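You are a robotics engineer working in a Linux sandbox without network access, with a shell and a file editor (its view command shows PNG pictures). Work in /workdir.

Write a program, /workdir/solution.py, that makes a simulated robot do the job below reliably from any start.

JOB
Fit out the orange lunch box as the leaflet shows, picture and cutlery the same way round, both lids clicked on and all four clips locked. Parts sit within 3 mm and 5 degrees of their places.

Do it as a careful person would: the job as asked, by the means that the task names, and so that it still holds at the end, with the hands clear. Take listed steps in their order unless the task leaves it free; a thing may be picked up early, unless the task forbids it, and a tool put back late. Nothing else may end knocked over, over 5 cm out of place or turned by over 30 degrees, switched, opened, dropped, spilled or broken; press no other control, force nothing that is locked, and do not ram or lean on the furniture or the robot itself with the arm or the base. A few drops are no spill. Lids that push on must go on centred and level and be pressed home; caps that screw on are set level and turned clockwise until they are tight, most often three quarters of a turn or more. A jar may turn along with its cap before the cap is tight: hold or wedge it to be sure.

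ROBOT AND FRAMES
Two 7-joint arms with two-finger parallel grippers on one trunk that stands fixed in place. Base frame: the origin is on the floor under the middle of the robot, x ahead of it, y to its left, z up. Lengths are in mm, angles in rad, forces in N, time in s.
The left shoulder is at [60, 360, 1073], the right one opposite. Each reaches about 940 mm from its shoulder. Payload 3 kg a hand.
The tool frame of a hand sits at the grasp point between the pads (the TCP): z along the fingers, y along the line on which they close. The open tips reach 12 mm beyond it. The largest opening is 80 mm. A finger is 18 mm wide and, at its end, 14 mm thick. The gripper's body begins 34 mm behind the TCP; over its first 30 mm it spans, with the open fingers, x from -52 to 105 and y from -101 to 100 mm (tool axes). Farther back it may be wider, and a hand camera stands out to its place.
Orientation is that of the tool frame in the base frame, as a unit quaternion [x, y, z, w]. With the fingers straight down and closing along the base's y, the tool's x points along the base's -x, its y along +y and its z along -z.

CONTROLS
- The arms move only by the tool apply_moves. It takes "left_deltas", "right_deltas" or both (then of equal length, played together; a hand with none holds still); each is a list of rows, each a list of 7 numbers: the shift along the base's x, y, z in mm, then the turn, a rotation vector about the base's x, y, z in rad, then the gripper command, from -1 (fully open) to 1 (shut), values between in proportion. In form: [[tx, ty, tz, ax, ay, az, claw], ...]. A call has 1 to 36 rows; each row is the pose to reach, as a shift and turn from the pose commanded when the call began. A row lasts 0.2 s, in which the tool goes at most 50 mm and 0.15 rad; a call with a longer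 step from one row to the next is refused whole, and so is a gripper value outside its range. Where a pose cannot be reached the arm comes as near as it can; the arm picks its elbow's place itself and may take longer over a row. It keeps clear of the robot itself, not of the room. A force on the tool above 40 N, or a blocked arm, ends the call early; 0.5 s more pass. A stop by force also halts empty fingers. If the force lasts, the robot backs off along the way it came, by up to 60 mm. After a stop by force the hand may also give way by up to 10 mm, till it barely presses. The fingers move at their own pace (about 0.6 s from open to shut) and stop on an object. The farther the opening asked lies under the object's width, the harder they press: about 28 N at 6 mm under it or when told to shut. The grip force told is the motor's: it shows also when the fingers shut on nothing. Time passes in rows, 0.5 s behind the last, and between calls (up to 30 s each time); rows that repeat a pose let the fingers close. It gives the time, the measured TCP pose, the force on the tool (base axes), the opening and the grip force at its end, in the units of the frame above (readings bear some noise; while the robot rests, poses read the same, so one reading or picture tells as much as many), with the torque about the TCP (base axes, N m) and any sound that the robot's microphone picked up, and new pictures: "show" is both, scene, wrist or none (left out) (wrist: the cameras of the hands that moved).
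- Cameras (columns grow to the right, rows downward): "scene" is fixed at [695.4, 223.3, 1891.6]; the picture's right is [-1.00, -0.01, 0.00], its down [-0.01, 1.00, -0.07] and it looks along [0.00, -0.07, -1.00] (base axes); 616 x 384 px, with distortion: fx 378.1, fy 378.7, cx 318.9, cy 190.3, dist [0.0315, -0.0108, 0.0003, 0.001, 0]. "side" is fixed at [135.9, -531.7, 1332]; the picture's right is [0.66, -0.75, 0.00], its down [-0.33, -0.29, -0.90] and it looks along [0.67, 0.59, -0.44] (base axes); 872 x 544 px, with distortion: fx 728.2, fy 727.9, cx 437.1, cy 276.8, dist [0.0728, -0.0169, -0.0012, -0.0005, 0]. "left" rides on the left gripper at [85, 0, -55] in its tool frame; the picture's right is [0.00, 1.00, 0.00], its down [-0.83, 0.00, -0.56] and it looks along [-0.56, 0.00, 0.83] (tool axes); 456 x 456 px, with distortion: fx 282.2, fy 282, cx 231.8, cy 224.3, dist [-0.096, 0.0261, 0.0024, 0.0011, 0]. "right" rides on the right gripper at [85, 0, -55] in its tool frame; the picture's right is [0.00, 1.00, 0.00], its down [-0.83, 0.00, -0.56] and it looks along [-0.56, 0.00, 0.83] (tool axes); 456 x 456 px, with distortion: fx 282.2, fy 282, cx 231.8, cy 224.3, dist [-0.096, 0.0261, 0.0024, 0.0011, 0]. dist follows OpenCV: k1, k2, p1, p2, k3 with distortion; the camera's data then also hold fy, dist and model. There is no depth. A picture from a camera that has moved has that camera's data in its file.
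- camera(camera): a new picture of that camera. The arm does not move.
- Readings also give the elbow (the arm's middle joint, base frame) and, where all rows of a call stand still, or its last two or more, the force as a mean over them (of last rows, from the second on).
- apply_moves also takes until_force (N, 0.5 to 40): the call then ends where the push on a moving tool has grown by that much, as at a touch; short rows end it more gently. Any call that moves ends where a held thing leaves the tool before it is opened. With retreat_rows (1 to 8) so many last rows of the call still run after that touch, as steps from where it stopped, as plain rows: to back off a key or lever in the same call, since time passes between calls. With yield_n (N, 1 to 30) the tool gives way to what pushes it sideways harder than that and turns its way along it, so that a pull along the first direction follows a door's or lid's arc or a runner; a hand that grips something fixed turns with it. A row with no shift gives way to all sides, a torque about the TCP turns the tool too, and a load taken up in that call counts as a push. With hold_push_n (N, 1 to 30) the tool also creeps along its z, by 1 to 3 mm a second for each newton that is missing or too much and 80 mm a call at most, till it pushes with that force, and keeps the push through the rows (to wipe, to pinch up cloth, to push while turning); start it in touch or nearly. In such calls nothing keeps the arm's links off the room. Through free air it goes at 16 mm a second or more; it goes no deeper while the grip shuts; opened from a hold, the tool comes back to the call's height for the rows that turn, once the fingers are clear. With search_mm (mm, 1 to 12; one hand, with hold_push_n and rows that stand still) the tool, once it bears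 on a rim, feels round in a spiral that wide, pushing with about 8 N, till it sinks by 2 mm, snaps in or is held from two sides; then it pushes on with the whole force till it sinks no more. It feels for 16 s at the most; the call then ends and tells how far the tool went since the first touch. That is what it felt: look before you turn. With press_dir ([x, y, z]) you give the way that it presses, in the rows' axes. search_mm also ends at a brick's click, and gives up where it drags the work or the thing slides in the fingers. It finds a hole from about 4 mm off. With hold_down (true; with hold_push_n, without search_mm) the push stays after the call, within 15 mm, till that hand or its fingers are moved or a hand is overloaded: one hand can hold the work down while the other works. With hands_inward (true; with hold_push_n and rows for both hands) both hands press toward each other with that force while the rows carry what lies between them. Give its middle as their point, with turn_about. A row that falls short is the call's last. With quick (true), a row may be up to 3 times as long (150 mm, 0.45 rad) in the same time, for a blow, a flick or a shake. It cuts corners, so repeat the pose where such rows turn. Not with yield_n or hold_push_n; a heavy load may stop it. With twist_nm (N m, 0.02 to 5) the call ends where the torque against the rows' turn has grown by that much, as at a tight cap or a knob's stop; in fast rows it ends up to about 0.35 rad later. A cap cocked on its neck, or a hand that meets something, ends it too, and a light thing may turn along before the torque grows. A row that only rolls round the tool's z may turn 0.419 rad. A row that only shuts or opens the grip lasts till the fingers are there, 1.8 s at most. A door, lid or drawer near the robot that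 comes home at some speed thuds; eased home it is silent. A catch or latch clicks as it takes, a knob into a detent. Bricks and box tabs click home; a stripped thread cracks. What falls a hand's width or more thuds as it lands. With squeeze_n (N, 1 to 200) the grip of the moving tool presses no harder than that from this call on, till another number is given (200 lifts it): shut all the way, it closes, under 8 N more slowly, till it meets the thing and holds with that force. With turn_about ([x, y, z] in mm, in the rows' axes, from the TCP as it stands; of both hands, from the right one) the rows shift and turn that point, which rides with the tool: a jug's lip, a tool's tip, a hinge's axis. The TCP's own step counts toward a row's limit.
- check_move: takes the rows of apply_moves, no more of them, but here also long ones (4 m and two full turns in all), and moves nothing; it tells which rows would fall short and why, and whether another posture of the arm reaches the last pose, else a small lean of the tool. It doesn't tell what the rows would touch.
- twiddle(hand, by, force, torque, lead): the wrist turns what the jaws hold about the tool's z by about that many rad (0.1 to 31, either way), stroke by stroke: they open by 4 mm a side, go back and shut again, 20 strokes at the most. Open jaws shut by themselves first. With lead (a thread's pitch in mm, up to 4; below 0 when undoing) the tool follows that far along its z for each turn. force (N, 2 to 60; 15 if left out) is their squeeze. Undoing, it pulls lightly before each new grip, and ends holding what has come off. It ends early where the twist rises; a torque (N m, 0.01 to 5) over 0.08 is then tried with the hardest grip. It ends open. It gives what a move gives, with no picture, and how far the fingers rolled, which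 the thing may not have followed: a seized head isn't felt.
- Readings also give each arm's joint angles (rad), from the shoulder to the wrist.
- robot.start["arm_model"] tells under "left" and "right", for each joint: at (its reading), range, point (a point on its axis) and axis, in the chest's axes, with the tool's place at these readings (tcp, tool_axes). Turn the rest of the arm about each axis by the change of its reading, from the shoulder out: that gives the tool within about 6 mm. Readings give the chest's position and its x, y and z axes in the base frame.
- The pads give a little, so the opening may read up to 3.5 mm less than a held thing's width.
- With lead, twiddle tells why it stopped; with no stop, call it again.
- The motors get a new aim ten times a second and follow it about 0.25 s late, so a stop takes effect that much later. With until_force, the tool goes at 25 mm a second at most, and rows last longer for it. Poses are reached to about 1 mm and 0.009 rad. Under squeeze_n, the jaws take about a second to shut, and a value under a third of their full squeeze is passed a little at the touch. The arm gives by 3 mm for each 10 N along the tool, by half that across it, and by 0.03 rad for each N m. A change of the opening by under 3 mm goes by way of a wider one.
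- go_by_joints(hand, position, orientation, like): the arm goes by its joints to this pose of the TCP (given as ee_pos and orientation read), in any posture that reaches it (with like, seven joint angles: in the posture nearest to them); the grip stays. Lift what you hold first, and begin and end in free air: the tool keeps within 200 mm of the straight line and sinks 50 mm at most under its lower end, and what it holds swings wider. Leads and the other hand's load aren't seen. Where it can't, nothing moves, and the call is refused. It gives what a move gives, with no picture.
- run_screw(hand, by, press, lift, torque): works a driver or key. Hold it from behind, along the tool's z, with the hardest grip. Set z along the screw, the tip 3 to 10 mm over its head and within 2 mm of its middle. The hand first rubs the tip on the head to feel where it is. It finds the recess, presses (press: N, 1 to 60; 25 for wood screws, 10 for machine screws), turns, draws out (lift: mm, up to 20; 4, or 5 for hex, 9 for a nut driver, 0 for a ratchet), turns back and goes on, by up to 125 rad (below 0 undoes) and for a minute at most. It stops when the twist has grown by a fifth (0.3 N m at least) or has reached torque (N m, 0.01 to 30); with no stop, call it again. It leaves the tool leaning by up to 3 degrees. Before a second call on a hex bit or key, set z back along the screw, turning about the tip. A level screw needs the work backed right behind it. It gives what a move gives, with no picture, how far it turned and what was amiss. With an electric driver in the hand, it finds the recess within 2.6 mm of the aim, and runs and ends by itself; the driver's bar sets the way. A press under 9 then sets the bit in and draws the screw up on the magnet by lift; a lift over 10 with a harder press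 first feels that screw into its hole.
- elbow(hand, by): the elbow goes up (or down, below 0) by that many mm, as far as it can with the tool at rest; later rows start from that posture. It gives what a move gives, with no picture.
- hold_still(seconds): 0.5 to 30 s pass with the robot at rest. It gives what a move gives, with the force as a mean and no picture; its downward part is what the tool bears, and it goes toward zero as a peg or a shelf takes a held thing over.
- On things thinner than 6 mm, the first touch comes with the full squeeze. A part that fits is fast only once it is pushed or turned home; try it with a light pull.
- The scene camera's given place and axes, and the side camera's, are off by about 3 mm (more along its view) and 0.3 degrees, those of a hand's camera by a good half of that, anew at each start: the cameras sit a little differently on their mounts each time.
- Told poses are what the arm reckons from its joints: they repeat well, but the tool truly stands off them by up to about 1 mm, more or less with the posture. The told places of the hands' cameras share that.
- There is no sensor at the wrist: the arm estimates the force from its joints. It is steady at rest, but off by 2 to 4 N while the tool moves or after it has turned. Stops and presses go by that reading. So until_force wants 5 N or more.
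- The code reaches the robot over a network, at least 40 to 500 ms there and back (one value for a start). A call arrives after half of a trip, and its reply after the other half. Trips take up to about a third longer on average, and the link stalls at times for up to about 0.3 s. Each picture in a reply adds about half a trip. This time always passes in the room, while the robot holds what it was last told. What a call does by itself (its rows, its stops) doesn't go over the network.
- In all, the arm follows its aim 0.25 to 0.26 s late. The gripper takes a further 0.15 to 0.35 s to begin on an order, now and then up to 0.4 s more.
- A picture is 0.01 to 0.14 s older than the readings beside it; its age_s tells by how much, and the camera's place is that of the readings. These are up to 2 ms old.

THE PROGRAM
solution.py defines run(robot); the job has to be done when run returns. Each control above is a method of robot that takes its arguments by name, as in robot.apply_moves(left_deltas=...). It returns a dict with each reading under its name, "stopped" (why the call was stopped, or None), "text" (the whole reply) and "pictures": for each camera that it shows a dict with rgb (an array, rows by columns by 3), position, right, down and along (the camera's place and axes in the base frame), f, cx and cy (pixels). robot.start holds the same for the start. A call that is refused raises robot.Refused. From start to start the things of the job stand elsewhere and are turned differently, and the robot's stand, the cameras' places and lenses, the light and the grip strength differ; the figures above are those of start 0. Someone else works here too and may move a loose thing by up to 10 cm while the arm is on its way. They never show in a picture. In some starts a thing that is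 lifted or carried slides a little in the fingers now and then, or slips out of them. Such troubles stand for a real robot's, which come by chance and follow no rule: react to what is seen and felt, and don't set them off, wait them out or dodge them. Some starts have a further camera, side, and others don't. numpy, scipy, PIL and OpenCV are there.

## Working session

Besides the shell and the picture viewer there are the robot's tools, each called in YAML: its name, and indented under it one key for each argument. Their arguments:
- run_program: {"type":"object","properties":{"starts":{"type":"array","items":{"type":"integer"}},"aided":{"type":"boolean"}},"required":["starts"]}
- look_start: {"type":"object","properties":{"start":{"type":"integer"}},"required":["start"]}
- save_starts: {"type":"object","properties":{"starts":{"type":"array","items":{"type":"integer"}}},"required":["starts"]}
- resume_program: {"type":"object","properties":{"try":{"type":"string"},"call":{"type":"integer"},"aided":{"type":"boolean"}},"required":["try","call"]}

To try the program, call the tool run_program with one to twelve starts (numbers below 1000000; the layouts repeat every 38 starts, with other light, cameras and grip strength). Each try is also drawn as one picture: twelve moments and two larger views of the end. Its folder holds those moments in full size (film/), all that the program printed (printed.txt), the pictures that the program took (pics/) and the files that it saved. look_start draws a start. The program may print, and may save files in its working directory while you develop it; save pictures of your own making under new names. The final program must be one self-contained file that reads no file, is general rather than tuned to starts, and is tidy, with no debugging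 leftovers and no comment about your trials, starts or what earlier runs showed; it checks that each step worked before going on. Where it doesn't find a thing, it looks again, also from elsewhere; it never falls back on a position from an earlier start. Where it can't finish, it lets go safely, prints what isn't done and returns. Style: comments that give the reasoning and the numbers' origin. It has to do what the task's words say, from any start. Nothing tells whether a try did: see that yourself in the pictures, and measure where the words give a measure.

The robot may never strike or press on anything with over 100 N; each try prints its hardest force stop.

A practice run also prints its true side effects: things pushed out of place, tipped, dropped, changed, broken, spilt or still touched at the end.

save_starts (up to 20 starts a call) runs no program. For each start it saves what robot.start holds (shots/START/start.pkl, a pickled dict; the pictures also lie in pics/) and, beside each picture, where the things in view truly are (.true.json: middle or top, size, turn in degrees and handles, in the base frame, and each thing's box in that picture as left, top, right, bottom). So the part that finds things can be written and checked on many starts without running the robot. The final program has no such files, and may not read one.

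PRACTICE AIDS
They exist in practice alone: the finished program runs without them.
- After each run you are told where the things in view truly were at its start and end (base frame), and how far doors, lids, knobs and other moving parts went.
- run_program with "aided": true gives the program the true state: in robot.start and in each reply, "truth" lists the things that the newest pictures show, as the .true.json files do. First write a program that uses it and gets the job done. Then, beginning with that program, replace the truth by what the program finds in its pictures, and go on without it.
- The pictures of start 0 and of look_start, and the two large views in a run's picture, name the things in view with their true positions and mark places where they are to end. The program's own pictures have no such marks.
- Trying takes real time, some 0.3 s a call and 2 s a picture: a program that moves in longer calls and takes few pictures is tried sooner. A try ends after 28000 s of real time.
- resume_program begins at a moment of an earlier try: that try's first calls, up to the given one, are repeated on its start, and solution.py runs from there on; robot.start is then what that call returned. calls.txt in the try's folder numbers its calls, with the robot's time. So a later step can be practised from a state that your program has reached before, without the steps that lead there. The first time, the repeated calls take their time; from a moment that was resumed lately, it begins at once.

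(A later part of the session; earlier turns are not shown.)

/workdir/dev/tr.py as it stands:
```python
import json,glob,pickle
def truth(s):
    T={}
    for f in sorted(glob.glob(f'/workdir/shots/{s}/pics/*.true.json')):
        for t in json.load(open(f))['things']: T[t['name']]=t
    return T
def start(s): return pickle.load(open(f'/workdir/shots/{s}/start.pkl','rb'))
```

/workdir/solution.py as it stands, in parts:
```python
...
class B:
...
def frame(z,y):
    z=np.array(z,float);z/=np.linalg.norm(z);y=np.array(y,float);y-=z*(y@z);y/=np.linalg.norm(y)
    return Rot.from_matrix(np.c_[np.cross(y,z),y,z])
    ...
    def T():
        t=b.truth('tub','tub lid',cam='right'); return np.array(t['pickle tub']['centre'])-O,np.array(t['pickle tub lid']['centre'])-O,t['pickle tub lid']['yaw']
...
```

View /workdir/dev/m.png

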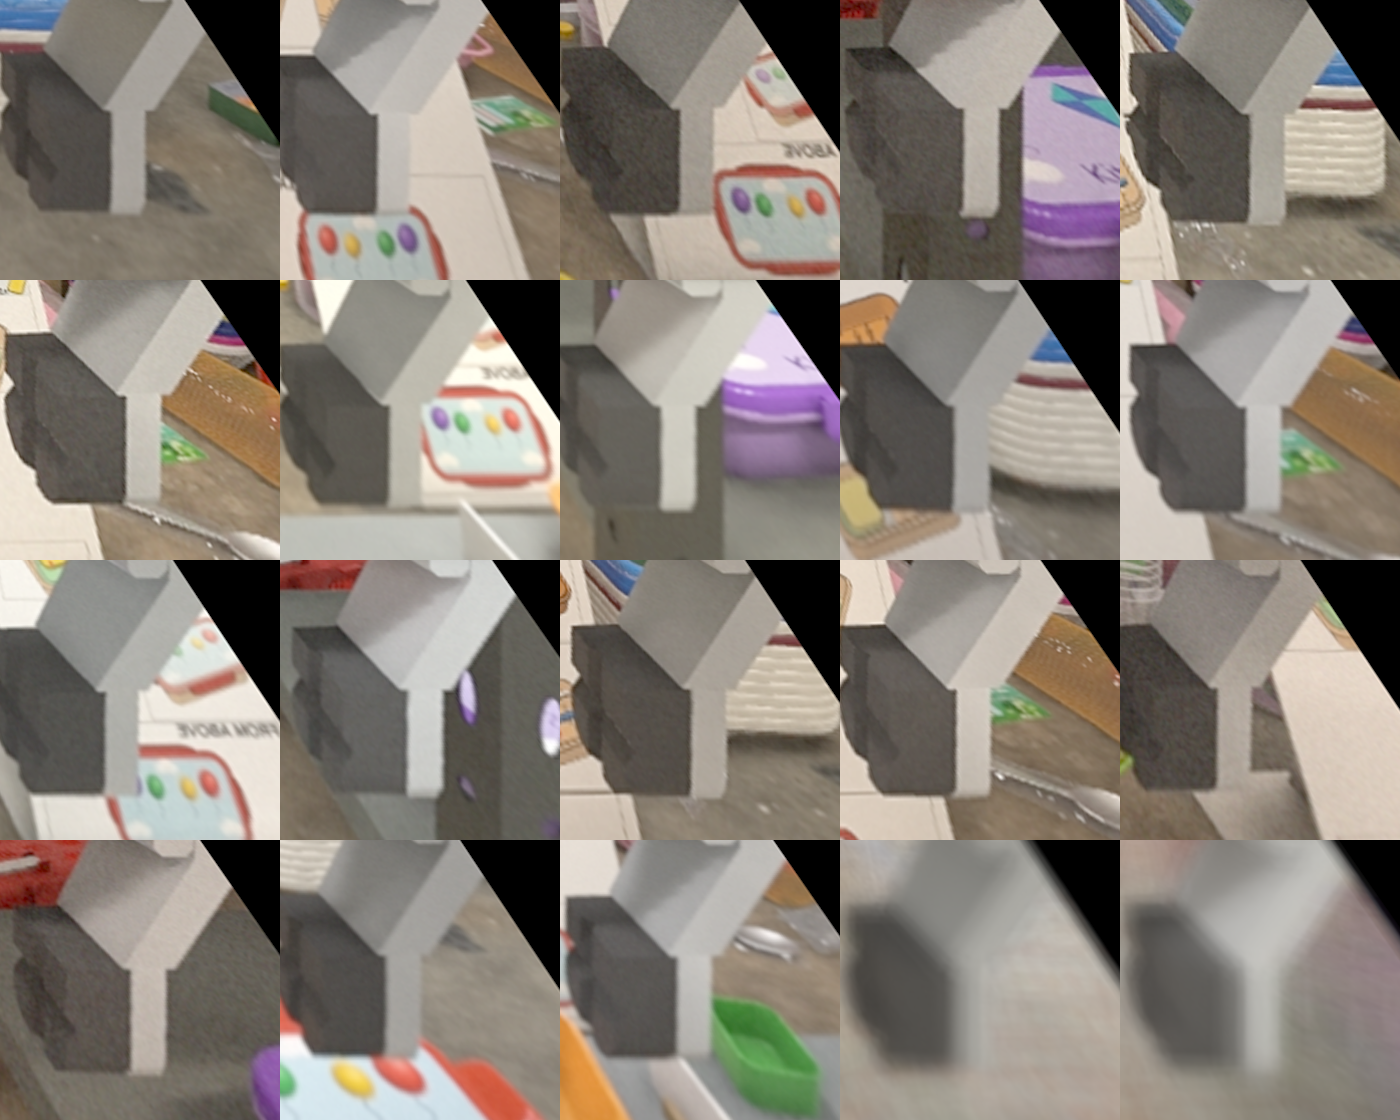

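```bash
cd /workdir/dev; cat > t.py <<'E'
from tr import *
import numpy as np
for s in range(38):
    d=start(s);T=truth(s)
    b=T.get('orange lunch box',{}).get('centre') or (np.array(T['lunch box work board']['centre'])+[20,0,0]).tolist()
    f=lambda n: (lambda t:'%4d %4d y%4d t%2d'%(t['centre'][0]-b[0],t['centre'][1]-b[1],t['yaw'],t['tilt']))(T[n]) if n in T else '?'
    print(s,[int(x) for x in b[:2]],[int(x) for x in d['left_ee_pos']],[int(x) for x in d['right_ee_pos']],'tub',f('pickle tub'),'lid',f('pickle tub lid'))
m=d['arm_model']['left']
for k in m: print(k,m[k])
print([k for k in d])
E
python3 t.py
```

```text
0 [785, 185] [609, 330, 1094] [577, -252, 1094] tub   22 -450 y -58 t 0 lid   69 -297 y 171 t 0
1 [685, 285] [542, 316, 1128] [462, -146, 1051] tub  127 -307 y-180 t 0 lid  -35 -427 y-169 t 0
2 [685, 185] [597, 173, 1093] [487, -212, 1095] tub   36 -235 y -90 t 0 lid  -44 -392 y 152 t12
3 [635, 185] [504, 211, 1096] [574, -252, 1065] tub   31 -309 y-175 t 0 lid  -39 -406 y -56 t 9
4 [785, 135] [518, 207, 1060] [604, -293, 1109] tub   47 -244 y-103 t 0 lid    0 -401 y -35 t10
5 [685, 135] [564, 189, 1121] [415, -249, 1091] tub   64 -403 y-107 t11 lid  -38 -402 y  53 t10
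6 [685, 135] [624, 174, 1127] [488, -274, 1108] tub  -44 -462 y  84 t 0 lid   97 -252 y   4 t16
7 [685, 135] [619, 260, 1036] [455, -300, 1049] tub   36 -235 y -90 t 0 lid   30 -349 y  -5 t 0
8 [635, 185] [595, 240, 1118] [431, -221, 1074] tub   11 -460 y -68 t 0 lid  126 -376 y-104 t 0
9 [785, 185] [502, 160, 1101] [632, -291, 1031] tub   79 -420 y 107 t 0 lid   63 -273 y-171 t 0
10 [685, 135] [532, 133, 1029] [509, -230, 1037] tub   36 -235 y -90 t 0 lid  133 -287 y  62 t 0
11 [785, 135] [628, 167, 1096] [554, -286, 1059] tub   36 -235 y -90 t 0 lid   91 -350 y 148 t15
12 [735, 185] [591, 269, 1095] [585, -305, 1025] tub  -19 -432 y -37 t 0 lid   56 -263 y  38 t 0
13 [735, 185] [551, 235, 1049] [549, -210, 1060] tub  132 -286 y  49 t 0 lid   14 -393 y 132 t12
14 [685, 85] [502, 142, 1034] [544, -409, 1030] tub   31 -267 y 100 t 0 lid  -11 -388 y  67 t15
15 [785, 185] [615, 321, 1050] [626, -213, 1032] tub   36 -235 y -90 t 0 lid   57 -337 y-100 t 0
16 [685, 135] [584, 136, 1030] [488, -316, 1070] tub   36 -235 y -90 t 0 lid   16 -385 y  -4 t15
17 [785, 135] [507, 159, 1069] [570, -304, 1067] tub   36 -235 y -90 t 0 lid  123 -335 y  61 t 4
18 [785, 185] [602, 249, 1103] [625, -253, 1060] tub   36 -235 y -90 t 0 lid  -73 -389 y  94 t18
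19 [685, 185] [577, 223, 1109] [585, -214, 1111] tub   36 -235 y -90 t 0 lid  125 -354 y -29 t 0
20 [735, 135] [535, 173, 1031] [516, -313, 1036] tub   51 -255 y -83 t 0 lid   18 -430 y  84 t 0
21 [685, 185] [540, 193, 1090] [610, -272, 1119] tub   36 -235 y -90 t 0 lid  115 -318 y -59 t 8
22 [685, 235] [534, 194, 1095] [618, -204, 1058] tub  104 -256 y-173 t12 lid  -12 -394 y 124 t12
23 [685, 235] [502, 226, 1108] [567, -188, 1093] tub   36 -235 y -90 t 0 lid   32 -404 y-166 t 9
24 [635, 185] [593, 184, 1054] [578, -245, 1043] tub   36 -235 y -90 t 0 lid  -48 -424 y -91 t 0
25 [685, 135] [507, 163, 1068] [574, -277, 1108] tub  119 -369 y  23 t 0 lid   32 -277 y  86 t 0
26 [735, 185] [620, 241, 1091] [637, -239, 1033] tub    8 -460 y -51 t 0 lid   76 -250 y -95 t 0
27 [685, 135] [569, 152, 1126] [481, -285, 1038] tub  129 -260 y  13 t 0 lid  -69 -401 y -75 t12
28 [685, 85] [596, 190, 1046] [524, -371, 1049] tub   36 -235 y -90 t 0 lid  133 -328 y   3 t 0
29 [635, 135] [505, 192, 1093] [430, -285, 1096] tub   36 -235 y -90 t 0 lid  133 -371 y 165 t 0
30 [685, 85] [639, 135, 1106] [540, -307, 1083] tub   31 -438 y  73 t 0 lid   36 -325 y -90 t 0
31 [685, 185] [494, 221, 1050] [477, -284, 1081] tub  131 -285 y -25 t 0 lid   78 -441 y 166 t 0
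32 [685, 135] [568, 155, 1067] [573, -261, 1059] tub   36 -235 y -90 t 0 lid  118 -317 y -87 t 4
33 [785, 235] [585, 226, 1058] [573, -183, 1106] tub    6 -411 y  45 t 8 lid  109 -333 y-157 t10
34 [785, 185] [577, 188, 1028] [554, -274, 1029] tub   36 -235 y -90 t 0 lid   82 -356 y-109 t 0
35 [785, 235] [561, 256, 1021] [592, -217, 1055] tub  104 -245 y  76 t10 lid   70 -359 y  48 t 0
36 [735, 185] [526, 231, 1018] [517, -180, 1020] tub   36 -235 y -90 t 0 lid   44 -379 y-119 t 0
37 [785, 135] [651, 154, 1050] [541, -261, 1023] tub  108 -339 y-171 t11 lid   18 -376 y-177 t 0
at [0.23649, 0.2522, 0.10699, 1.79333, -0.02967, 1.09729, 0.35291]
range [[-2.86234, 2.86234], [-1.72788, 1.72788], [-2.86234, 2.86234], [0.10472, 3.03687], [-2.86234, 2.86234], [-0.57596, 3.12414], [-3.64774, 2.07694]]
point [[60.0, 360.0, 0.0], [60.0, 360.0, 0.0], [136.7, 341.5, 306.0], [211.8, 314.3, 285.5], [568.6, 185.2, 183.9], [568.6, 185.2, 183.9], [651.1, 154.7, 77.0]]
axis [[0.0, 0.0, -1.0], [0.2343, 0.9722, 0.0], [-0.2426, 0.0585, -0.9684], [0.3336, 0.9424, -0.0267], [-0.835, 0.3085, 0.4557], [0.3464, 0.9381, -0.0002], [-0.0002, 0.0003, 1.0]]
slides [False, False, False, False, False, False, False]
tcp [651.1, 154.6, -23.0]
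tool_axes [[-1.0, 0.0008, -0.0002], [0.0008, 1.0, -0.0003], [0.0002, -0.0003, -1.0]]
['stopped', 'text', 't', 'left_ee_pos', 'left_orientation', 'left_ft_force', 'left_ft_torque', 'left_grip_width', 'left_gripper_force', 'left_joint angles', 'left_elbow', 'right_ee_pos', 'right_orientation', 'right_ft_force', 'right_ft_torque', 'right_grip_width', 'right_gripper_force', 'right_joint angles', 'right_elbow', 'chest position', 'chest axes', 'pictures', 'arm_model']
```

```bash
cd /workdir/dev; cat > p0_geo.py <<'E'
import itertools
import re
from dataclasses import dataclass

import cv2
import numpy as np
from scipy.ndimage import gaussian_filter1d
from scipy.spatial.transform import Rotation


class Trouble(Exception):
    """A step did not go as planned; the caller looks again and retries."""


# ------------------------------------------------------------------ geometry
# Poses are 4 x 4 matrices. Lengths are in mm and angles in degrees.

def pose(x=0.0, y=0.0, z=0.0, yaw=0.0, pitch=0.0, roll=0.0):
    result = np.eye(4)
    result[:3, :3] = Rotation.from_euler("ZYX", [yaw, pitch, roll], degrees=True).as_matrix()
    result[:3, 3] = x, y, z
    return result


def from_vector(vector):
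    """The pose for a shift and a rotation vector."""
    result = np.eye(4)
    result[:3, :3] = Rotation.from_rotvec(np.radians(vector[3:])).as_matrix()
    result[:3, 3] = vector[:3]
    return result


def to_vector(frame):
    return np.r_[frame[:3, 3], np.degrees(Rotation.from_matrix(frame[:3, :3]).as_rotvec())]


def relative(frame, other):
    """The pose of other as seen from frame."""
    return np.linalg.solve(frame, other)


def apart(a, b):
    """Distance and angle between two poses."""
    vector = to_vector(relative(a, b))
    return np.linalg.norm(vector[:3]), np.linalg.norm(vector[3:])


def placed(frame, points):
    return np.asarray(points, float) @ frame[:3, :3].T + frame[:3, 3]


def raised(frame, by):
    return pose(z=by) @ frame


def lean(frame):
    """Angle of a frame's z axis from the upright."""
    return np.degrees(np.arccos(np.clip(frame[2, 2], -1, 1)))


def yaw_and_tilt(frame):
    """Split an orientation into a turn about the upright and a level rotation vector after it."""
    yaw = np.degrees(np.arctan2(frame[1, 0] - frame[0, 1], frame[0, 0] + frame[1, 1]))
    return yaw, to_vector(frame @ pose(yaw=-yaw))[3:5]


def wrapped(angle, period=360):
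    return (angle + period / 2) % period - period / 2


DOWN = pose(pitch=180)


def hand(x=0.0, y=0.0, z=0.0, yaw=0.0, pitch=0.0, roll=0.0):
    """A tool pose with the fingers down. At yaw 0 they close along y, with the
    camera on the -x side; pitch then swings the tips away from the camera."""
    return pose(x, y, z, yaw, -pitch, roll) @ DOWN


E
cat > p3_arm.py <<'E'
# ---------------------------------------------------------------------- arms

ROW_TURN = 7.0        # a row may turn 0.15 rad (8.6 degrees)
CALL_ROWS = 22        # keeps a call under half a turn, where rotation vectors are unambiguous
WRIST_BACK, WRIST_ASIDE = 207, 88   # the wrist from the TCP, read off the arm model
WRIST_RANGE = 330, 700              # from the shoulder; the elbow's stop is at 707


class Arm:
    """One arm: its readings, straight moves and hand camera."""

    def __init__(self, robot, name):
        self.robot, self.name = robot, name
        self.side = 1 if name == "left" else -1
        self.reply = robot.start
        self.shoulder = (np.array(robot.start["arm_model"][name]["point"][0])
                         @ np.array(robot.start["chest axes"]) + robot.start["chest position"])
        self.opening = 80.0
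        self.heard = []
        self.camera_error = np.zeros(3)

    @property
    def pose(self):
        result = pose(*self.reply[self.name + "_ee_pos"])
        result[:3, :3] = Rotation.from_quat(self.reply[self.name + "_orientation"]).as_matrix()
        return result

    @property
    def width(self):
        return self.reply[self.name + "_grip_width"]

    def twist(self, tool):
        """The tool's yaw as the last joint's mid-range plus the turn away from it."""
        dx, dy, _ = tool[:3, 3] - self.shoulder
        middle = np.degrees(np.arctan2(dy, dx)) - 45 * self.side
        return middle, wrapped(yaw_and_tilt(tool @ DOWN)[0] - middle)

    def reaches(self, tool):
        """A quick test of the wrist's distance and of the last joint (164 degrees each way)."""
        x, y, z = placed(np.linalg.inv(tool), self.shoulder)
        stretch = np.hypot(np.hypot(x, y) - WRIST_ASIDE, z + WRIST_BACK)
        return WRIST_RANGE[0] < stretch < WRIST_RANGE[1] and abs(self.twist(tool)[1]) < 135

    def path(self, poses, step):
        """Row poses along straight lines; the yaw goes the way round that the last joint allows."""
        marks = [np.r_[p[:3, 3], yaw_and_tilt(p @ DOWN)[1], sum(self.twist(p))] for p in poses]
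        rows = []
        for a, b in zip(marks, marks[1:]):
            count = max(np.linalg.norm((b - a)[:3]) / step, np.linalg.norm((b - a)[3:]) / ROW_TURN)
            for mark in np.linspace(a, b, int(count) + 2)[1:]:
                rows.append(from_vector(np.r_[mark[:5], 0]) @ pose(yaw=mark[5]))
        return rows

    def deltas(self, start, rows):
        claw = 1 - self.opening / 40
        return {self.name + "_deltas": [
            np.r_[(row - start)[:3, 3], np.radians(to_vector(row @ np.linalg.inv(start))[3:]), claw].tolist()
            for row in rows]}

    def play(self, start, rows, **options):
        """Send rows; tells why the robot stopped early, if it did."""
        self.reply = self.robot.apply_moves(**self.deltas(start, rows), **options)
        for line in re.findall(r"heard:(.*)", self.reply["text"]):
            self.heard += re.findall(r"snap|pop|click|thud", line)
        trace(self, rows[-1])  #DBG
        return self.reply["stopped"]

    def move(self, *targets, step=45.0, **options):
        start = self.pose
        rows = self.path([start, *targets], step)
        while rows:
            call, rows = rows[:CALL_ROWS], rows[CALL_ROWS:]
            stopped = self.play(start, call, **options)
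            if stopped:
                raise Trouble(f"the {self.name} arm stopped: {stopped}")
            start = call[-1]

    def settle(self, target):
        """The arm stops up to 1 mm off its aim; close the gap by the readings."""
        for _ in range(3):
            if apart(self.pose, target)[0] < 0.3:
                break
            self.move(target)

    def fingers(self, opening):
        self.opening = float(np.clip(opening, 0, 80))
        self.play(self.pose, [self.pose])


E
cat > dbg.py <<'E'
import pickle
LOG=open('log.txt','w'); REC=[]
np.set_printoptions(suppress=True,precision=1,linewidth=200)
def log(*a): print(*a,file=LOG,flush=True)
def trace(arm,target):
    L=arm.reply;h=arm.name
    known=('left_','right_','chest','t:','pictures')
    extra=[l[:150] for l in L['text'].split('\n') if not l.startswith(known) and 'joints allow' not in l and 'so far' not in l]
    y,t=yaw_and_tilt(arm.pose@DOWN)
    log('   ',L['t'],h[0],arm.pose[:3,3],'yaw %.1f'%y,t,'err',(arm.pose-target)[:3,3],'F',*L[h+'_ft_force'],'w',L[h+'_grip_width'],L[h+'_gripper_force'],*extra)
E
cat > collect.py <<'E'
def run(robot):
    L,R=Arm(robot,'left'),Arm(robot,'right')
    T=robot.start['truth']; T=T['things'] if isinstance(T,dict) else T
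    T={t['name']:t for t in T}
    X,Y,_=np.array(T['lunch box work board']['centre'])+[20,0,0]
    def shot(a,p,tag):
        if not a.reaches(p): return
        a.move(p); a.settle(p)
        r=robot.camera(camera=a.name)
        REC.append((a.name,tag,{k:v for k,v in a.reply.items() if k not in('pictures','truth')},r))
    try:
        R.move(hand(380,R.pose[1,3],1050),hand(380,-450,1000))
        for yaw in(0,45,-90,-150):
            shot(L,hand(X-10,Y,960,yaw),'box')
        for yaw in(-90,0):
            shot(L,hand(X,Y-18,890,yaw),'box')
        for yaw in(0,60,-90,-150):
            shot(L,hand(X-10,Y+250,940,yaw),'lid')
        shot(L,hand(X-10,Y+364,890,-90),'lid')
        shot(L,hand(X-50,Y-160,900,0),'div')
        shot(L,hand(X-5,Y-160,880,0),'div')
        shot(L,hand(X-20,Y-160,900,-90),'div')
        shot(L,hand(X-70,Y-269,880,-90),'cut')
        L.move(hand(420,450,1000))
        R.move(hand(X-230,Y-330,980))
        shot(R,hand(X-40,Y-330,980),'survey')
        for yaw in(0,90):
            shot(R,hand(X-50,Y-269,880,yaw),'cut')
        for n in('pickle tub','pickle tub lid'):
            if n not in T: continue
            c=T[n]['centre']
            for yaw in(20,-60):
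                shot(R,hand(min(c[0]-20,X+30),max(c[1],Y-420),c[2]+110,yaw),n)
    except Trouble as e: print(e)
    pickle.dump((robot.start,REC),open('rec.pkl','wb'))
E
cat p0_geo.py dbg.py p3_arm.py collect.py > ../solution.py
```

```text
(no output)
```

run_program:
  starts: [2,5,22,8]
  aided: true

```text
start 2: the program crashed; ended at 0 s after 1 calls; force stops 0; side effects: none; picture: runs/013_start2/film.png
truly, at the start (base frame, mm): lunch box divider middle [680.0, 25.0, 791.0], turned -90.0 degrees; pickle tub middle [721.0, -50.0, 785.0], turned -90.0 degrees; small spoon middle [647.0, -100.0, 784.0], turned -90.0 degrees; small fork middle [605.0, -100.0, 783.0], turned -90.0 degrees; pickle tub lid middle [641.0, -207.0, 773.0], turned 152.0 degrees; balloon lunch box lid middle [675.0, 435.0, 799.0], turned -90.0 degrees; orange lunch box middle [685.0, 185.0, 794.0], turned -90.0 degrees; orange lunch box right end clip middle [675.0, 322.0, 805.0], turned to 110.0 degrees (shut 0.0, open 110.0); lunch box work board middle [665.0, 185.0, 779.0], turned -90.0 degrees; purple lunch box left end clip middle [695.0, -430.0, 932.0], turned to -0.0 degrees (shut 0.0, open 110.0); lunch box leaflet middle [879.0, 199.0, 893.0], turned -90.0 degrees; orange lunch box near side clip middle [600.0, 435.0, 805.0], turned to 110.0 degrees (shut 0.0, open 110.0); purple lunch box near side clip middle [636.0, -533.0, 932.0], turned to -0.0 degrees (shut 0.0, open 110.0); purple lunch box lid middle [700.0, -530.0, 941.0], turned -87.0 degrees; orange lunch box far side clip middle [750.0, 435.0, 805.0], turned to 110.0 degrees (shut 0.0, open 110.0); purple lunch box middle [700.0, -530.0, 915.0], turned -87.0 degrees
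truly, at the end (base frame, mm): lunch box divider middle [680.0, 25.0, 791.0], turned -90.0 degrees; pickle tub middle [721.0, -50.0, 785.0], turned -90.0 degrees; small spoon middle [647.0, -100.0, 784.0], turned -90.0 degrees; small fork middle [605.0, -100.0, 783.0], turned -90.0 degrees; pickle tub lid middle [641.0, -207.0, 773.0], turned 152.0 degrees; balloon lunch box lid middle [675.0, 435.0, 799.0], turned -90.0 degrees; orange lunch box middle [685.0, 185.0, 794.0], turned -90.0 degrees; orange lunch box right end clip middle [675.0, 322.0, 805.0], turned to 110.0 degrees (shut 0.0, open 110.0); lunch box work board middle [665.0, 185.0, 779.0], turned -90.0 degrees; purple lunch box left end clip middle [695.0, -430.0, 932.0], turned to -0.0 degrees (shut 0.0, open 110.0); lunch box leaflet middle [879.0, 199.0, 893.0], turned -90.0 degrees; orange lunch box near side clip middle [600.0, 435.0, 805.0], turned to 110.0 degrees (shut 0.0, open 110.0); purple lunch box near side clip middle [636.0, -533.0, 932.0], turned to -0.0 degrees (shut 0.0, open 110.0); purple lunch box lid middle [700.0, -530.0, 941.0], turned -87.0 degrees; orange lunch box far side clip middle [750.0, 435.0, 805.0], turned to 110.0 degrees (shut 0.0, open 110.0); purple lunch box middle [700.0, -530.0, 915.0], turned -87.0 degrees
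truly, parts that move: orange lunch box right end clip turns from 0 (shut) to 110 (open) degrees: 110 at the start, 110 to 110 on the way, 110 at the end; purple lunch box left end clip turns from 0 (shut) to 110 (open) degrees: -0 at the start, -0 to -0 on the way, -0 at the end; orange lunch box near side clip turns from 0 (shut) to 110 (open) degrees: 110 at the start, 110 to 110 on the way, 110 at the end; purple lunch box near side clip turns from 0 (shut) to 110 (open) degrees: -0 at the start, -0 to -0 on the way, -0 at the end; orange lunch box far side clip turns from 0 (shut) to 110 (open) degrees: 110 at the start, 110 to 110 on the way, 110 at the end
Traceback (most recent call last):
  File "solution.py", line 190, in run
    R.move(hand(380,R.pose[1,3],1050),hand(380,-450,1000))
    ~~~~~~^^^^^^^^^^^^^^^^^^^^^^^^^^^^^^^^^^^^^^^^^^^^^^^^
  File "solution.py", line 162, in move
    stopped = self.play(start, call, **options)
  File "solution.py", line 151, in play
    self.reply = self.robot.apply_moves(**self.deltas(start, rows), **options)
                 ~~~~~~~~~~~~~~~~~~~~~~^^^^^^^^^^^^^^^^^^^^^^^^^^^^^^^^^^^^^^^
Refused: row 1 steps farther than a row can; nothing moved

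start 5: the program crashed; ended at 0 s after 1 calls; force stops 0; side effects: none; picture: runs/013_start5/film.png
truly, at the start (base frame, mm): lunch box divider middle [680.0, -25.0, 791.0], turned -90.0 degrees; pickle tub middle [749.0, -268.0, 781.0], turned -107.0 degrees; small spoon middle [647.0, -150.0, 784.0], turned -90.0 degrees; small fork middle [605.0, -150.0, 783.0], turned -90.0 degrees; pickle tub lid middle [647.0, -267.0, 772.0], turned 53.0 degrees; balloon lunch box lid middle [675.0, 385.0, 799.0], turned -90.0 degrees; orange lunch box right end clip middle [675.0, 272.0, 805.0], turned to 110.0 degrees (shut 0.0, open 110.0); orange lunch box middle [685.0, 135.0, 794.0], turned -90.0 degrees; lunch box work board middle [665.0, 135.0, 779.0], turned -90.0 degrees; orange lunch box near side clip middle [600.0, 385.0, 805.0], turned to 110.0 degrees (shut 0.0, open 110.0); purple lunch box left end clip middle [695.0, -480.0, 932.0], turned to -0.0 degrees (shut 0.0, open 110.0); orange lunch box far side clip middle [750.0, 385.0, 805.0], turned to 110.0 degrees (shut 0.0, open 110.0); lunch box leaflet middle [879.0, 149.0, 893.0], turned -90.0 degrees; purple lunch box near side clip middle [636.0, -583.0, 932.0], turned to -0.0 degrees (shut 0.0, open 110.0)
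truly, at the end (base frame, mm): lunch box divider middle [680.0, -25.0, 791.0], turned -90.0 degrees; pickle tub middle [749.0, -268.0, 781.0], turned -107.0 degrees; small spoon middle [647.0, -150.0, 784.0], turned -90.0 degrees; small fork middle [605.0, -150.0, 783.0], turned -90.0 degrees; pickle tub lid middle [647.0, -267.0, 772.0], turned 53.0 degrees; balloon lunch box lid middle [675.0, 385.0, 799.0], turned -90.0 degrees; orange lunch box right end clip middle [675.0, 272.0, 805.0], turned to 110.0 degrees (shut 0.0, open 110.0); orange lunch box middle [685.0, 135.0, 794.0], turned -90.0 degrees; lunch box work board middle [665.0, 135.0, 779.0], turned -90.0 degrees; orange lunch box near side clip middle [600.0, 385.0, 805.0], turned to 110.0 degrees (shut 0.0, open 110.0); purple lunch box left end clip middle [695.0, -480.0, 932.0], turned to -0.0 degrees (shut 0.0, open 110.0); orange lunch box far side clip middle [750.0, 385.0, 805.0], turned to 110.0 degrees (shut 0.0, open 110.0); lunch box leaflet middle [879.0, 149.0, 893.0], turned -90.0 degrees; purple lunch box near side clip middle [636.0, -583.0, 932.0], turned to -0.0 degrees (shut 0.0, open 110.0)
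truly, parts that move: orange lunch box right end clip turns from 0 (shut) to 110 (open) degrees: 110 at the start, 110 to 110 on the way, 110 at the end; orange lunch box near side clip turns from 0 (shut) to 110 (open) degrees: 110 at the start, 110 to 110 on the way, 110 at the end; purple lunch box left end clip turns from 0 (shut) to 110 (open) degrees: -0 at the start, -0 to -0 on the way, -0 at the end; orange lunch box far side clip turns from 0 (shut) to 110 (open) degrees: 110 at the start, 110 to 110 on the way, 110 at the end; purple lunch box near side clip turns from 0 (shut) to 110 (open) degrees: -0 at the start, -0 to -0 on the way, -0 at the end
Traceback (most recent call last):
  File "solution.py", line 190, in run
    R.move(hand(380,R.pose[1,3],1050),hand(380,-450,1000))
    ~~~~~~^^^^^^^^^^^^^^^^^^^^^^^^^^^^^^^^^^^^^^^^^^^^^^^^
  File "solution.py", line 162, in move
    stopped = self.play(start, call, **options)
  File "solution.py", line 151, in play
    self.reply = self.robot.apply_moves(**self.deltas(start, rows), **options)
                 ~~~~~~~~~~~~~~~~~~~~~~^^^^^^^^^^^^^^^^^^^^^^^^^^^^^^^^^^^^^^^
Refused: row 1 steps farther than a row can; nothing moved

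start 22: the program crashed; ended at 0 s after 1 calls; force stops 0; side effects: none; picture: runs/013_start22/film.png
truly, at the start (base frame, mm): lunch box divider middle [680.0, 75.0, 791.0], turned -90.0 degrees; pickle tub middle [789.0, -21.0, 781.0], turned -173.0 degrees; small spoon middle [647.0, -50.0, 784.0], turned -90.0 degrees; small fork middle [605.0, -50.0, 783.0], turned -90.0 degrees; pickle tub lid middle [673.0, -159.0, 772.0], turned 124.0 degrees; balloon lunch box lid middle [675.0, 485.0, 799.0], turned -90.0 degrees; purple lunch box left end clip middle [695.0, -380.0, 932.0], turned to -0.0 degrees (shut 0.0, open 110.0); purple lunch box near side clip middle [636.0, -483.0, 932.0], turned to -0.0 degrees (shut 0.0, open 110.0); purple lunch box lid middle [700.0, -480.0, 941.0], turned -87.0 degrees; purple lunch box middle [700.0, -480.0, 915.0], turned -87.0 degrees; purple lunch box far side clip middle [764.0, -477.0, 932.0], turned to -0.0 degrees (shut 0.0, open 110.0); orange lunch box middle [685.0, 235.0, 794.0], turned -90.0 degrees; lunch box work board middle [665.0, 235.0, 779.0], turned -90.0 degrees; orange lunch box right end clip middle [675.0, 372.0, 805.0], turned to 110.0 degrees (shut 0.0, open 110.0); polythene bag middle [915.0, -251.0, 773.0], its own corners [[918.0, -171.0, 785.0], [969.0, -283.0, 774.0], [930.0, -324.0, 760.0], [956.0, -208.0, 772.0]], 53% lying open; orange lunch box near side clip middle [600.0, 485.0, 805.0], turned to 110.0 degrees (shut 0.0, open 110.0)
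truly, at the end (base frame, mm): lunch box divider middle [680.0, 75.0, 791.0], turned -90.0 degrees; pickle tub middle [789.0, -21.0, 781.0], turned -173.0 degrees; small spoon middle [647.0, -50.0, 784.0], turned -90.0 degrees; small fork middle [605.0, -50.0, 783.0], turned -90.0 degrees; pickle tub lid middle [673.0, -159.0, 772.0], turned 124.0 degrees; balloon lunch box lid middle [675.0, 485.0, 799.0], turned -90.0 degrees; purple lunch box left end clip middle [695.0, -380.0, 932.0], turned to -0.0 degrees (shut 0.0, open 110.0); purple lunch box near side clip middle [636.0, -483.0, 932.0], turned to -0.0 degrees (shut 0.0, open 110.0); purple lunch box lid middle [700.0, -480.0, 941.0], turned -87.0 degrees; purple lunch box middle [700.0, -480.0, 915.0], turned -87.0 degrees; purple lunch box far side clip middle [764.0, -477.0, 932.0], turned to -0.0 degrees (shut 0.0, open 110.0); orange lunch box middle [685.0, 235.0, 794.0], turned -90.0 degrees; lunch box work board middle [665.0, 235.0, 779.0], turned -90.0 degrees; orange lunch box right end clip middle [675.0, 372.0, 805.0], turned to 110.0 degrees (shut 0.0, open 110.0); polythene bag middle [915.0, -251.0, 773.0], its own corners [[918.0, -171.0, 785.0], [969.0, -283.0, 774.0], [930.0, -324.0, 760.0], [956.0, -208.0, 772.0]], 53% lying open; orange lunch box near side clip middle [600.0, 485.0, 805.0], turned to 110.0 degrees (shut 0.0, open 110.0)
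truly, parts that move: purple lunch box left end clip turns from 0 (shut) to 110 (open) degrees: -0 at the start, -0 to -0 on the way, -0 at the end; purple lunch box near side clip turns from 0 (shut) to 110 (open) degrees: -0 at the start, -0 to -0 on the way, -0 at the end; purple lunch box far side clip turns from 0 (shut) to 110 (open) degrees: -0 at the start, -0 to -0 on the way, -0 at the end; orange lunch box right end clip turns from 0 (shut) to 110 (open) degrees: 110 at the start, 110 to 110 on the way, 110 at the end; orange lunch box near side clip turns from 0 (shut) to 110 (open) degrees: 110 at the start, 110 to 110 on the way, 110 at the end
Traceback (most recent call last):
  File "solution.py", line 190, in run
    R.move(hand(380,R.pose[1,3],1050),hand(380,-450,1000))
    ~~~~~~^^^^^^^^^^^^^^^^^^^^^^^^^^^^^^^^^^^^^^^^^^^^^^^^
  File "solution.py", line 162, in move
    stopped = self.play(start, call, **options)
  File "solution.py", line 151, in play
    self.reply = self.robot.apply_moves(**self.deltas(start, rows), **options)
                 ~~~~~~~~~~~~~~~~~~~~~~^^^^^^^^^^^^^^^^^^^^^^^^^^^^^^^^^^^^^^^
Refused: row 1 steps farther than a row can; nothing moved

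start 8: the program crashed; ended at 0 s after 1 calls; force stops 0; side effects: none; picture: runs/013_start8/film.png
truly, at the start (base frame, mm): lunch box divider middle [630.0, 25.0, 791.0], turned -90.0 degrees; pickle tub middle [646.0, -275.0, 776.0], turned -68.0 degrees; small spoon middle [597.0, -100.0, 784.0], turned -90.0 degrees; small fork middle [555.0, -100.0, 783.0], turned -90.0 degrees; pickle tub lid middle [761.0, -191.0, 766.0], turned -104.0 degrees; balloon lunch box lid middle [625.0, 435.0, 799.0], turned -90.0 degrees; orange lunch box right end clip middle [625.0, 322.0, 805.0], turned to 110.0 degrees (shut 0.0, open 110.0); purple lunch box left end clip middle [645.0, -430.0, 932.0], turned to -0.0 degrees (shut 0.0, open 110.0); orange lunch box middle [635.0, 185.0, 794.0], turned -90.0 degrees; lunch box work board middle [615.0, 185.0, 779.0], turned -90.0 degrees; lunch box leaflet middle [829.0, 199.0, 893.0], turned -90.0 degrees; orange lunch box near side clip middle [550.0, 435.0, 805.0], turned to 110.0 degrees (shut 0.0, open 110.0); purple lunch box near side clip middle [586.0, -533.0, 932.0], turned to -0.0 degrees (shut 0.0, open 110.0); orange lunch box far side clip middle [700.0, 435.0, 805.0], turned to 110.0 degrees (shut 0.0, open 110.0); purple lunch box lid middle [650.0, -530.0, 941.0], turned -87.0 degrees; purple lunch box middle [650.0, -530.0, 915.0], turned -87.0 degrees
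truly, at the end (base frame, mm): lunch box divider middle [630.0, 25.0, 791.0], turned -90.0 degrees; pickle tub middle [646.0, -275.0, 776.0], turned -68.0 degrees; small spoon middle [597.0, -100.0, 784.0], turned -90.0 degrees; small fork middle [555.0, -100.0, 783.0], turned -90.0 degrees; pickle tub lid middle [761.0, -191.0, 766.0], turned -104.0 degrees; balloon lunch box lid middle [625.0, 435.0, 799.0], turned -90.0 degrees; orange lunch box right end clip middle [625.0, 322.0, 805.0], turned to 110.0 degrees (shut 0.0, open 110.0); purple lunch box left end clip middle [645.0, -430.0, 932.0], turned to -0.0 degrees (shut 0.0, open 110.0); orange lunch box middle [635.0, 185.0, 794.0], turned -90.0 degrees; lunch box work board middle [615.0, 185.0, 779.0], turned -90.0 degrees; lunch box leaflet middle [829.0, 199.0, 893.0], turned -90.0 degrees; orange lunch box near side clip middle [550.0, 435.0, 805.0], turned to 110.0 degrees (shut 0.0, open 110.0); purple lunch box near side clip middle [586.0, -533.0, 932.0], turned to -0.0 degrees (shut 0.0, open 110.0); orange lunch box far side clip middle [700.0, 435.0, 805.0], turned to 110.0 degrees (shut 0.0, open 110.0); purple lunch box lid middle [650.0, -530.0, 941.0], turned -87.0 degrees; purple lunch box middle [650.0, -530.0, 915.0], turned -87.0 degrees
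truly, parts that move: orange lunch box right end clip turns from 0 (shut) to 110 (open) degrees: 110 at the start, 110 to 110 on the way, 110 at the end; purple lunch box left end clip turns from 0 (shut) to 110 (open) degrees: -0 at the start, -0 to -0 on the way, -0 at the end; orange lunch box near side clip turns from 0 (shut) to 110 (open) degrees: 110 at the start, 110 to 110 on the way, 110 at the end; purple lunch box near side clip turns from 0 (shut) to 110 (open) degrees: -0 at the start, -0 to -0 on the way, -0 at the end; orange lunch box far side clip turns from 0 (shut) to 110 (open) degrees: 110 at the start, 110 to 110 on the way, 110 at the end
Traceback (most recent call last):
  File "solution.py", line 190, in run
    R.move(hand(380,R.pose[1,3],1050),hand(380,-450,1000))
    ~~~~~~^^^^^^^^^^^^^^^^^^^^^^^^^^^^^^^^^^^^^^^^^^^^^^^^
  File "solution.py", line 162, in move
    stopped = self.play(start, call, **options)
  File "solution.py", line 151, in play
    self.reply = self.robot.apply_moves(**self.deltas(start, rows), **options)
                 ~~~~~~~~~~~~~~~~~~~~~~^^^^^^^^^^^^^^^^^^^^^^^^^^^^^^^^^^^^^^^
Refused: row 1 steps farther than a row can; nothing moved
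```

```bash
cd /workdir/dev; sed -i 's/@ pose(yaw=mark\[5\]))/@ hand(yaw=mark[5]))/' p3_arm.py; cat p0_geo.py dbg.py p3_arm.py collect.py > ../solution.py
cat > mock0.py <<'E'
import runpy,numpy as np,sys,os
from tr import *
from scipy.spatial.transform import Rotation as Rot
class M:
    class Refused(Exception): pass
    def __init__(s,n): s.start=start(n); s.start['truth']=list(truth(n).values()); s.s=dict(s.start)
    def apply_moves(s,**k):
        s.s=dict(s.s)
        for h in('left','right'):
            r=k.get(h+'_deltas')
            if r is None: continue
            r=np.array([[0]*7]+r); assert len(r)<=37
            d=np.diff(r,axis=0); assert np.linalg.norm(d[:,:3],axis=1).max()<=50 and np.linalg.norm(d[:,3:6],axis=1).max()<=.15
            s.s[h+'_ee_pos']=(r[-1,:3]+s.s[h+'_ee_pos']).tolist(); s.s[h+'_orientation']=(Rot.from_rotvec(r[-1,3:6])*Rot.from_quat(s.s[h+'_orientation'])).as_quat().tolist()
        return s.s
    def camera(s,camera): return s.s
os.makedirs('/tmp/mock',exist_ok=True); os.chdir('/tmp/mock')
runpy.run_path('/workdir/solution.py')['run'](M(2))
E
python3 mock0.py; tail -n 3 /tmp/mock/log.txt | cut -c1-150
```

```text
    0.0 r [701. -50. 895.] yaw -60.0 [-0. -0.] err [0. 0. 0.] F 0.0 0.0 0.0 w 80.0 0.0
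    0.0 r [ 621. -207.  883.] yaw 20.0 [ 0. -0.] err [0. 0. 0.] F 0.0 0.0 0.0 w 80.0 0.0
    0.0 r [ 621. -207.  883.] yaw -60.0 [-0. -0.] err [0. 0. 0.] F 0.0 0.0 0.0 w 80.0 0.0
```

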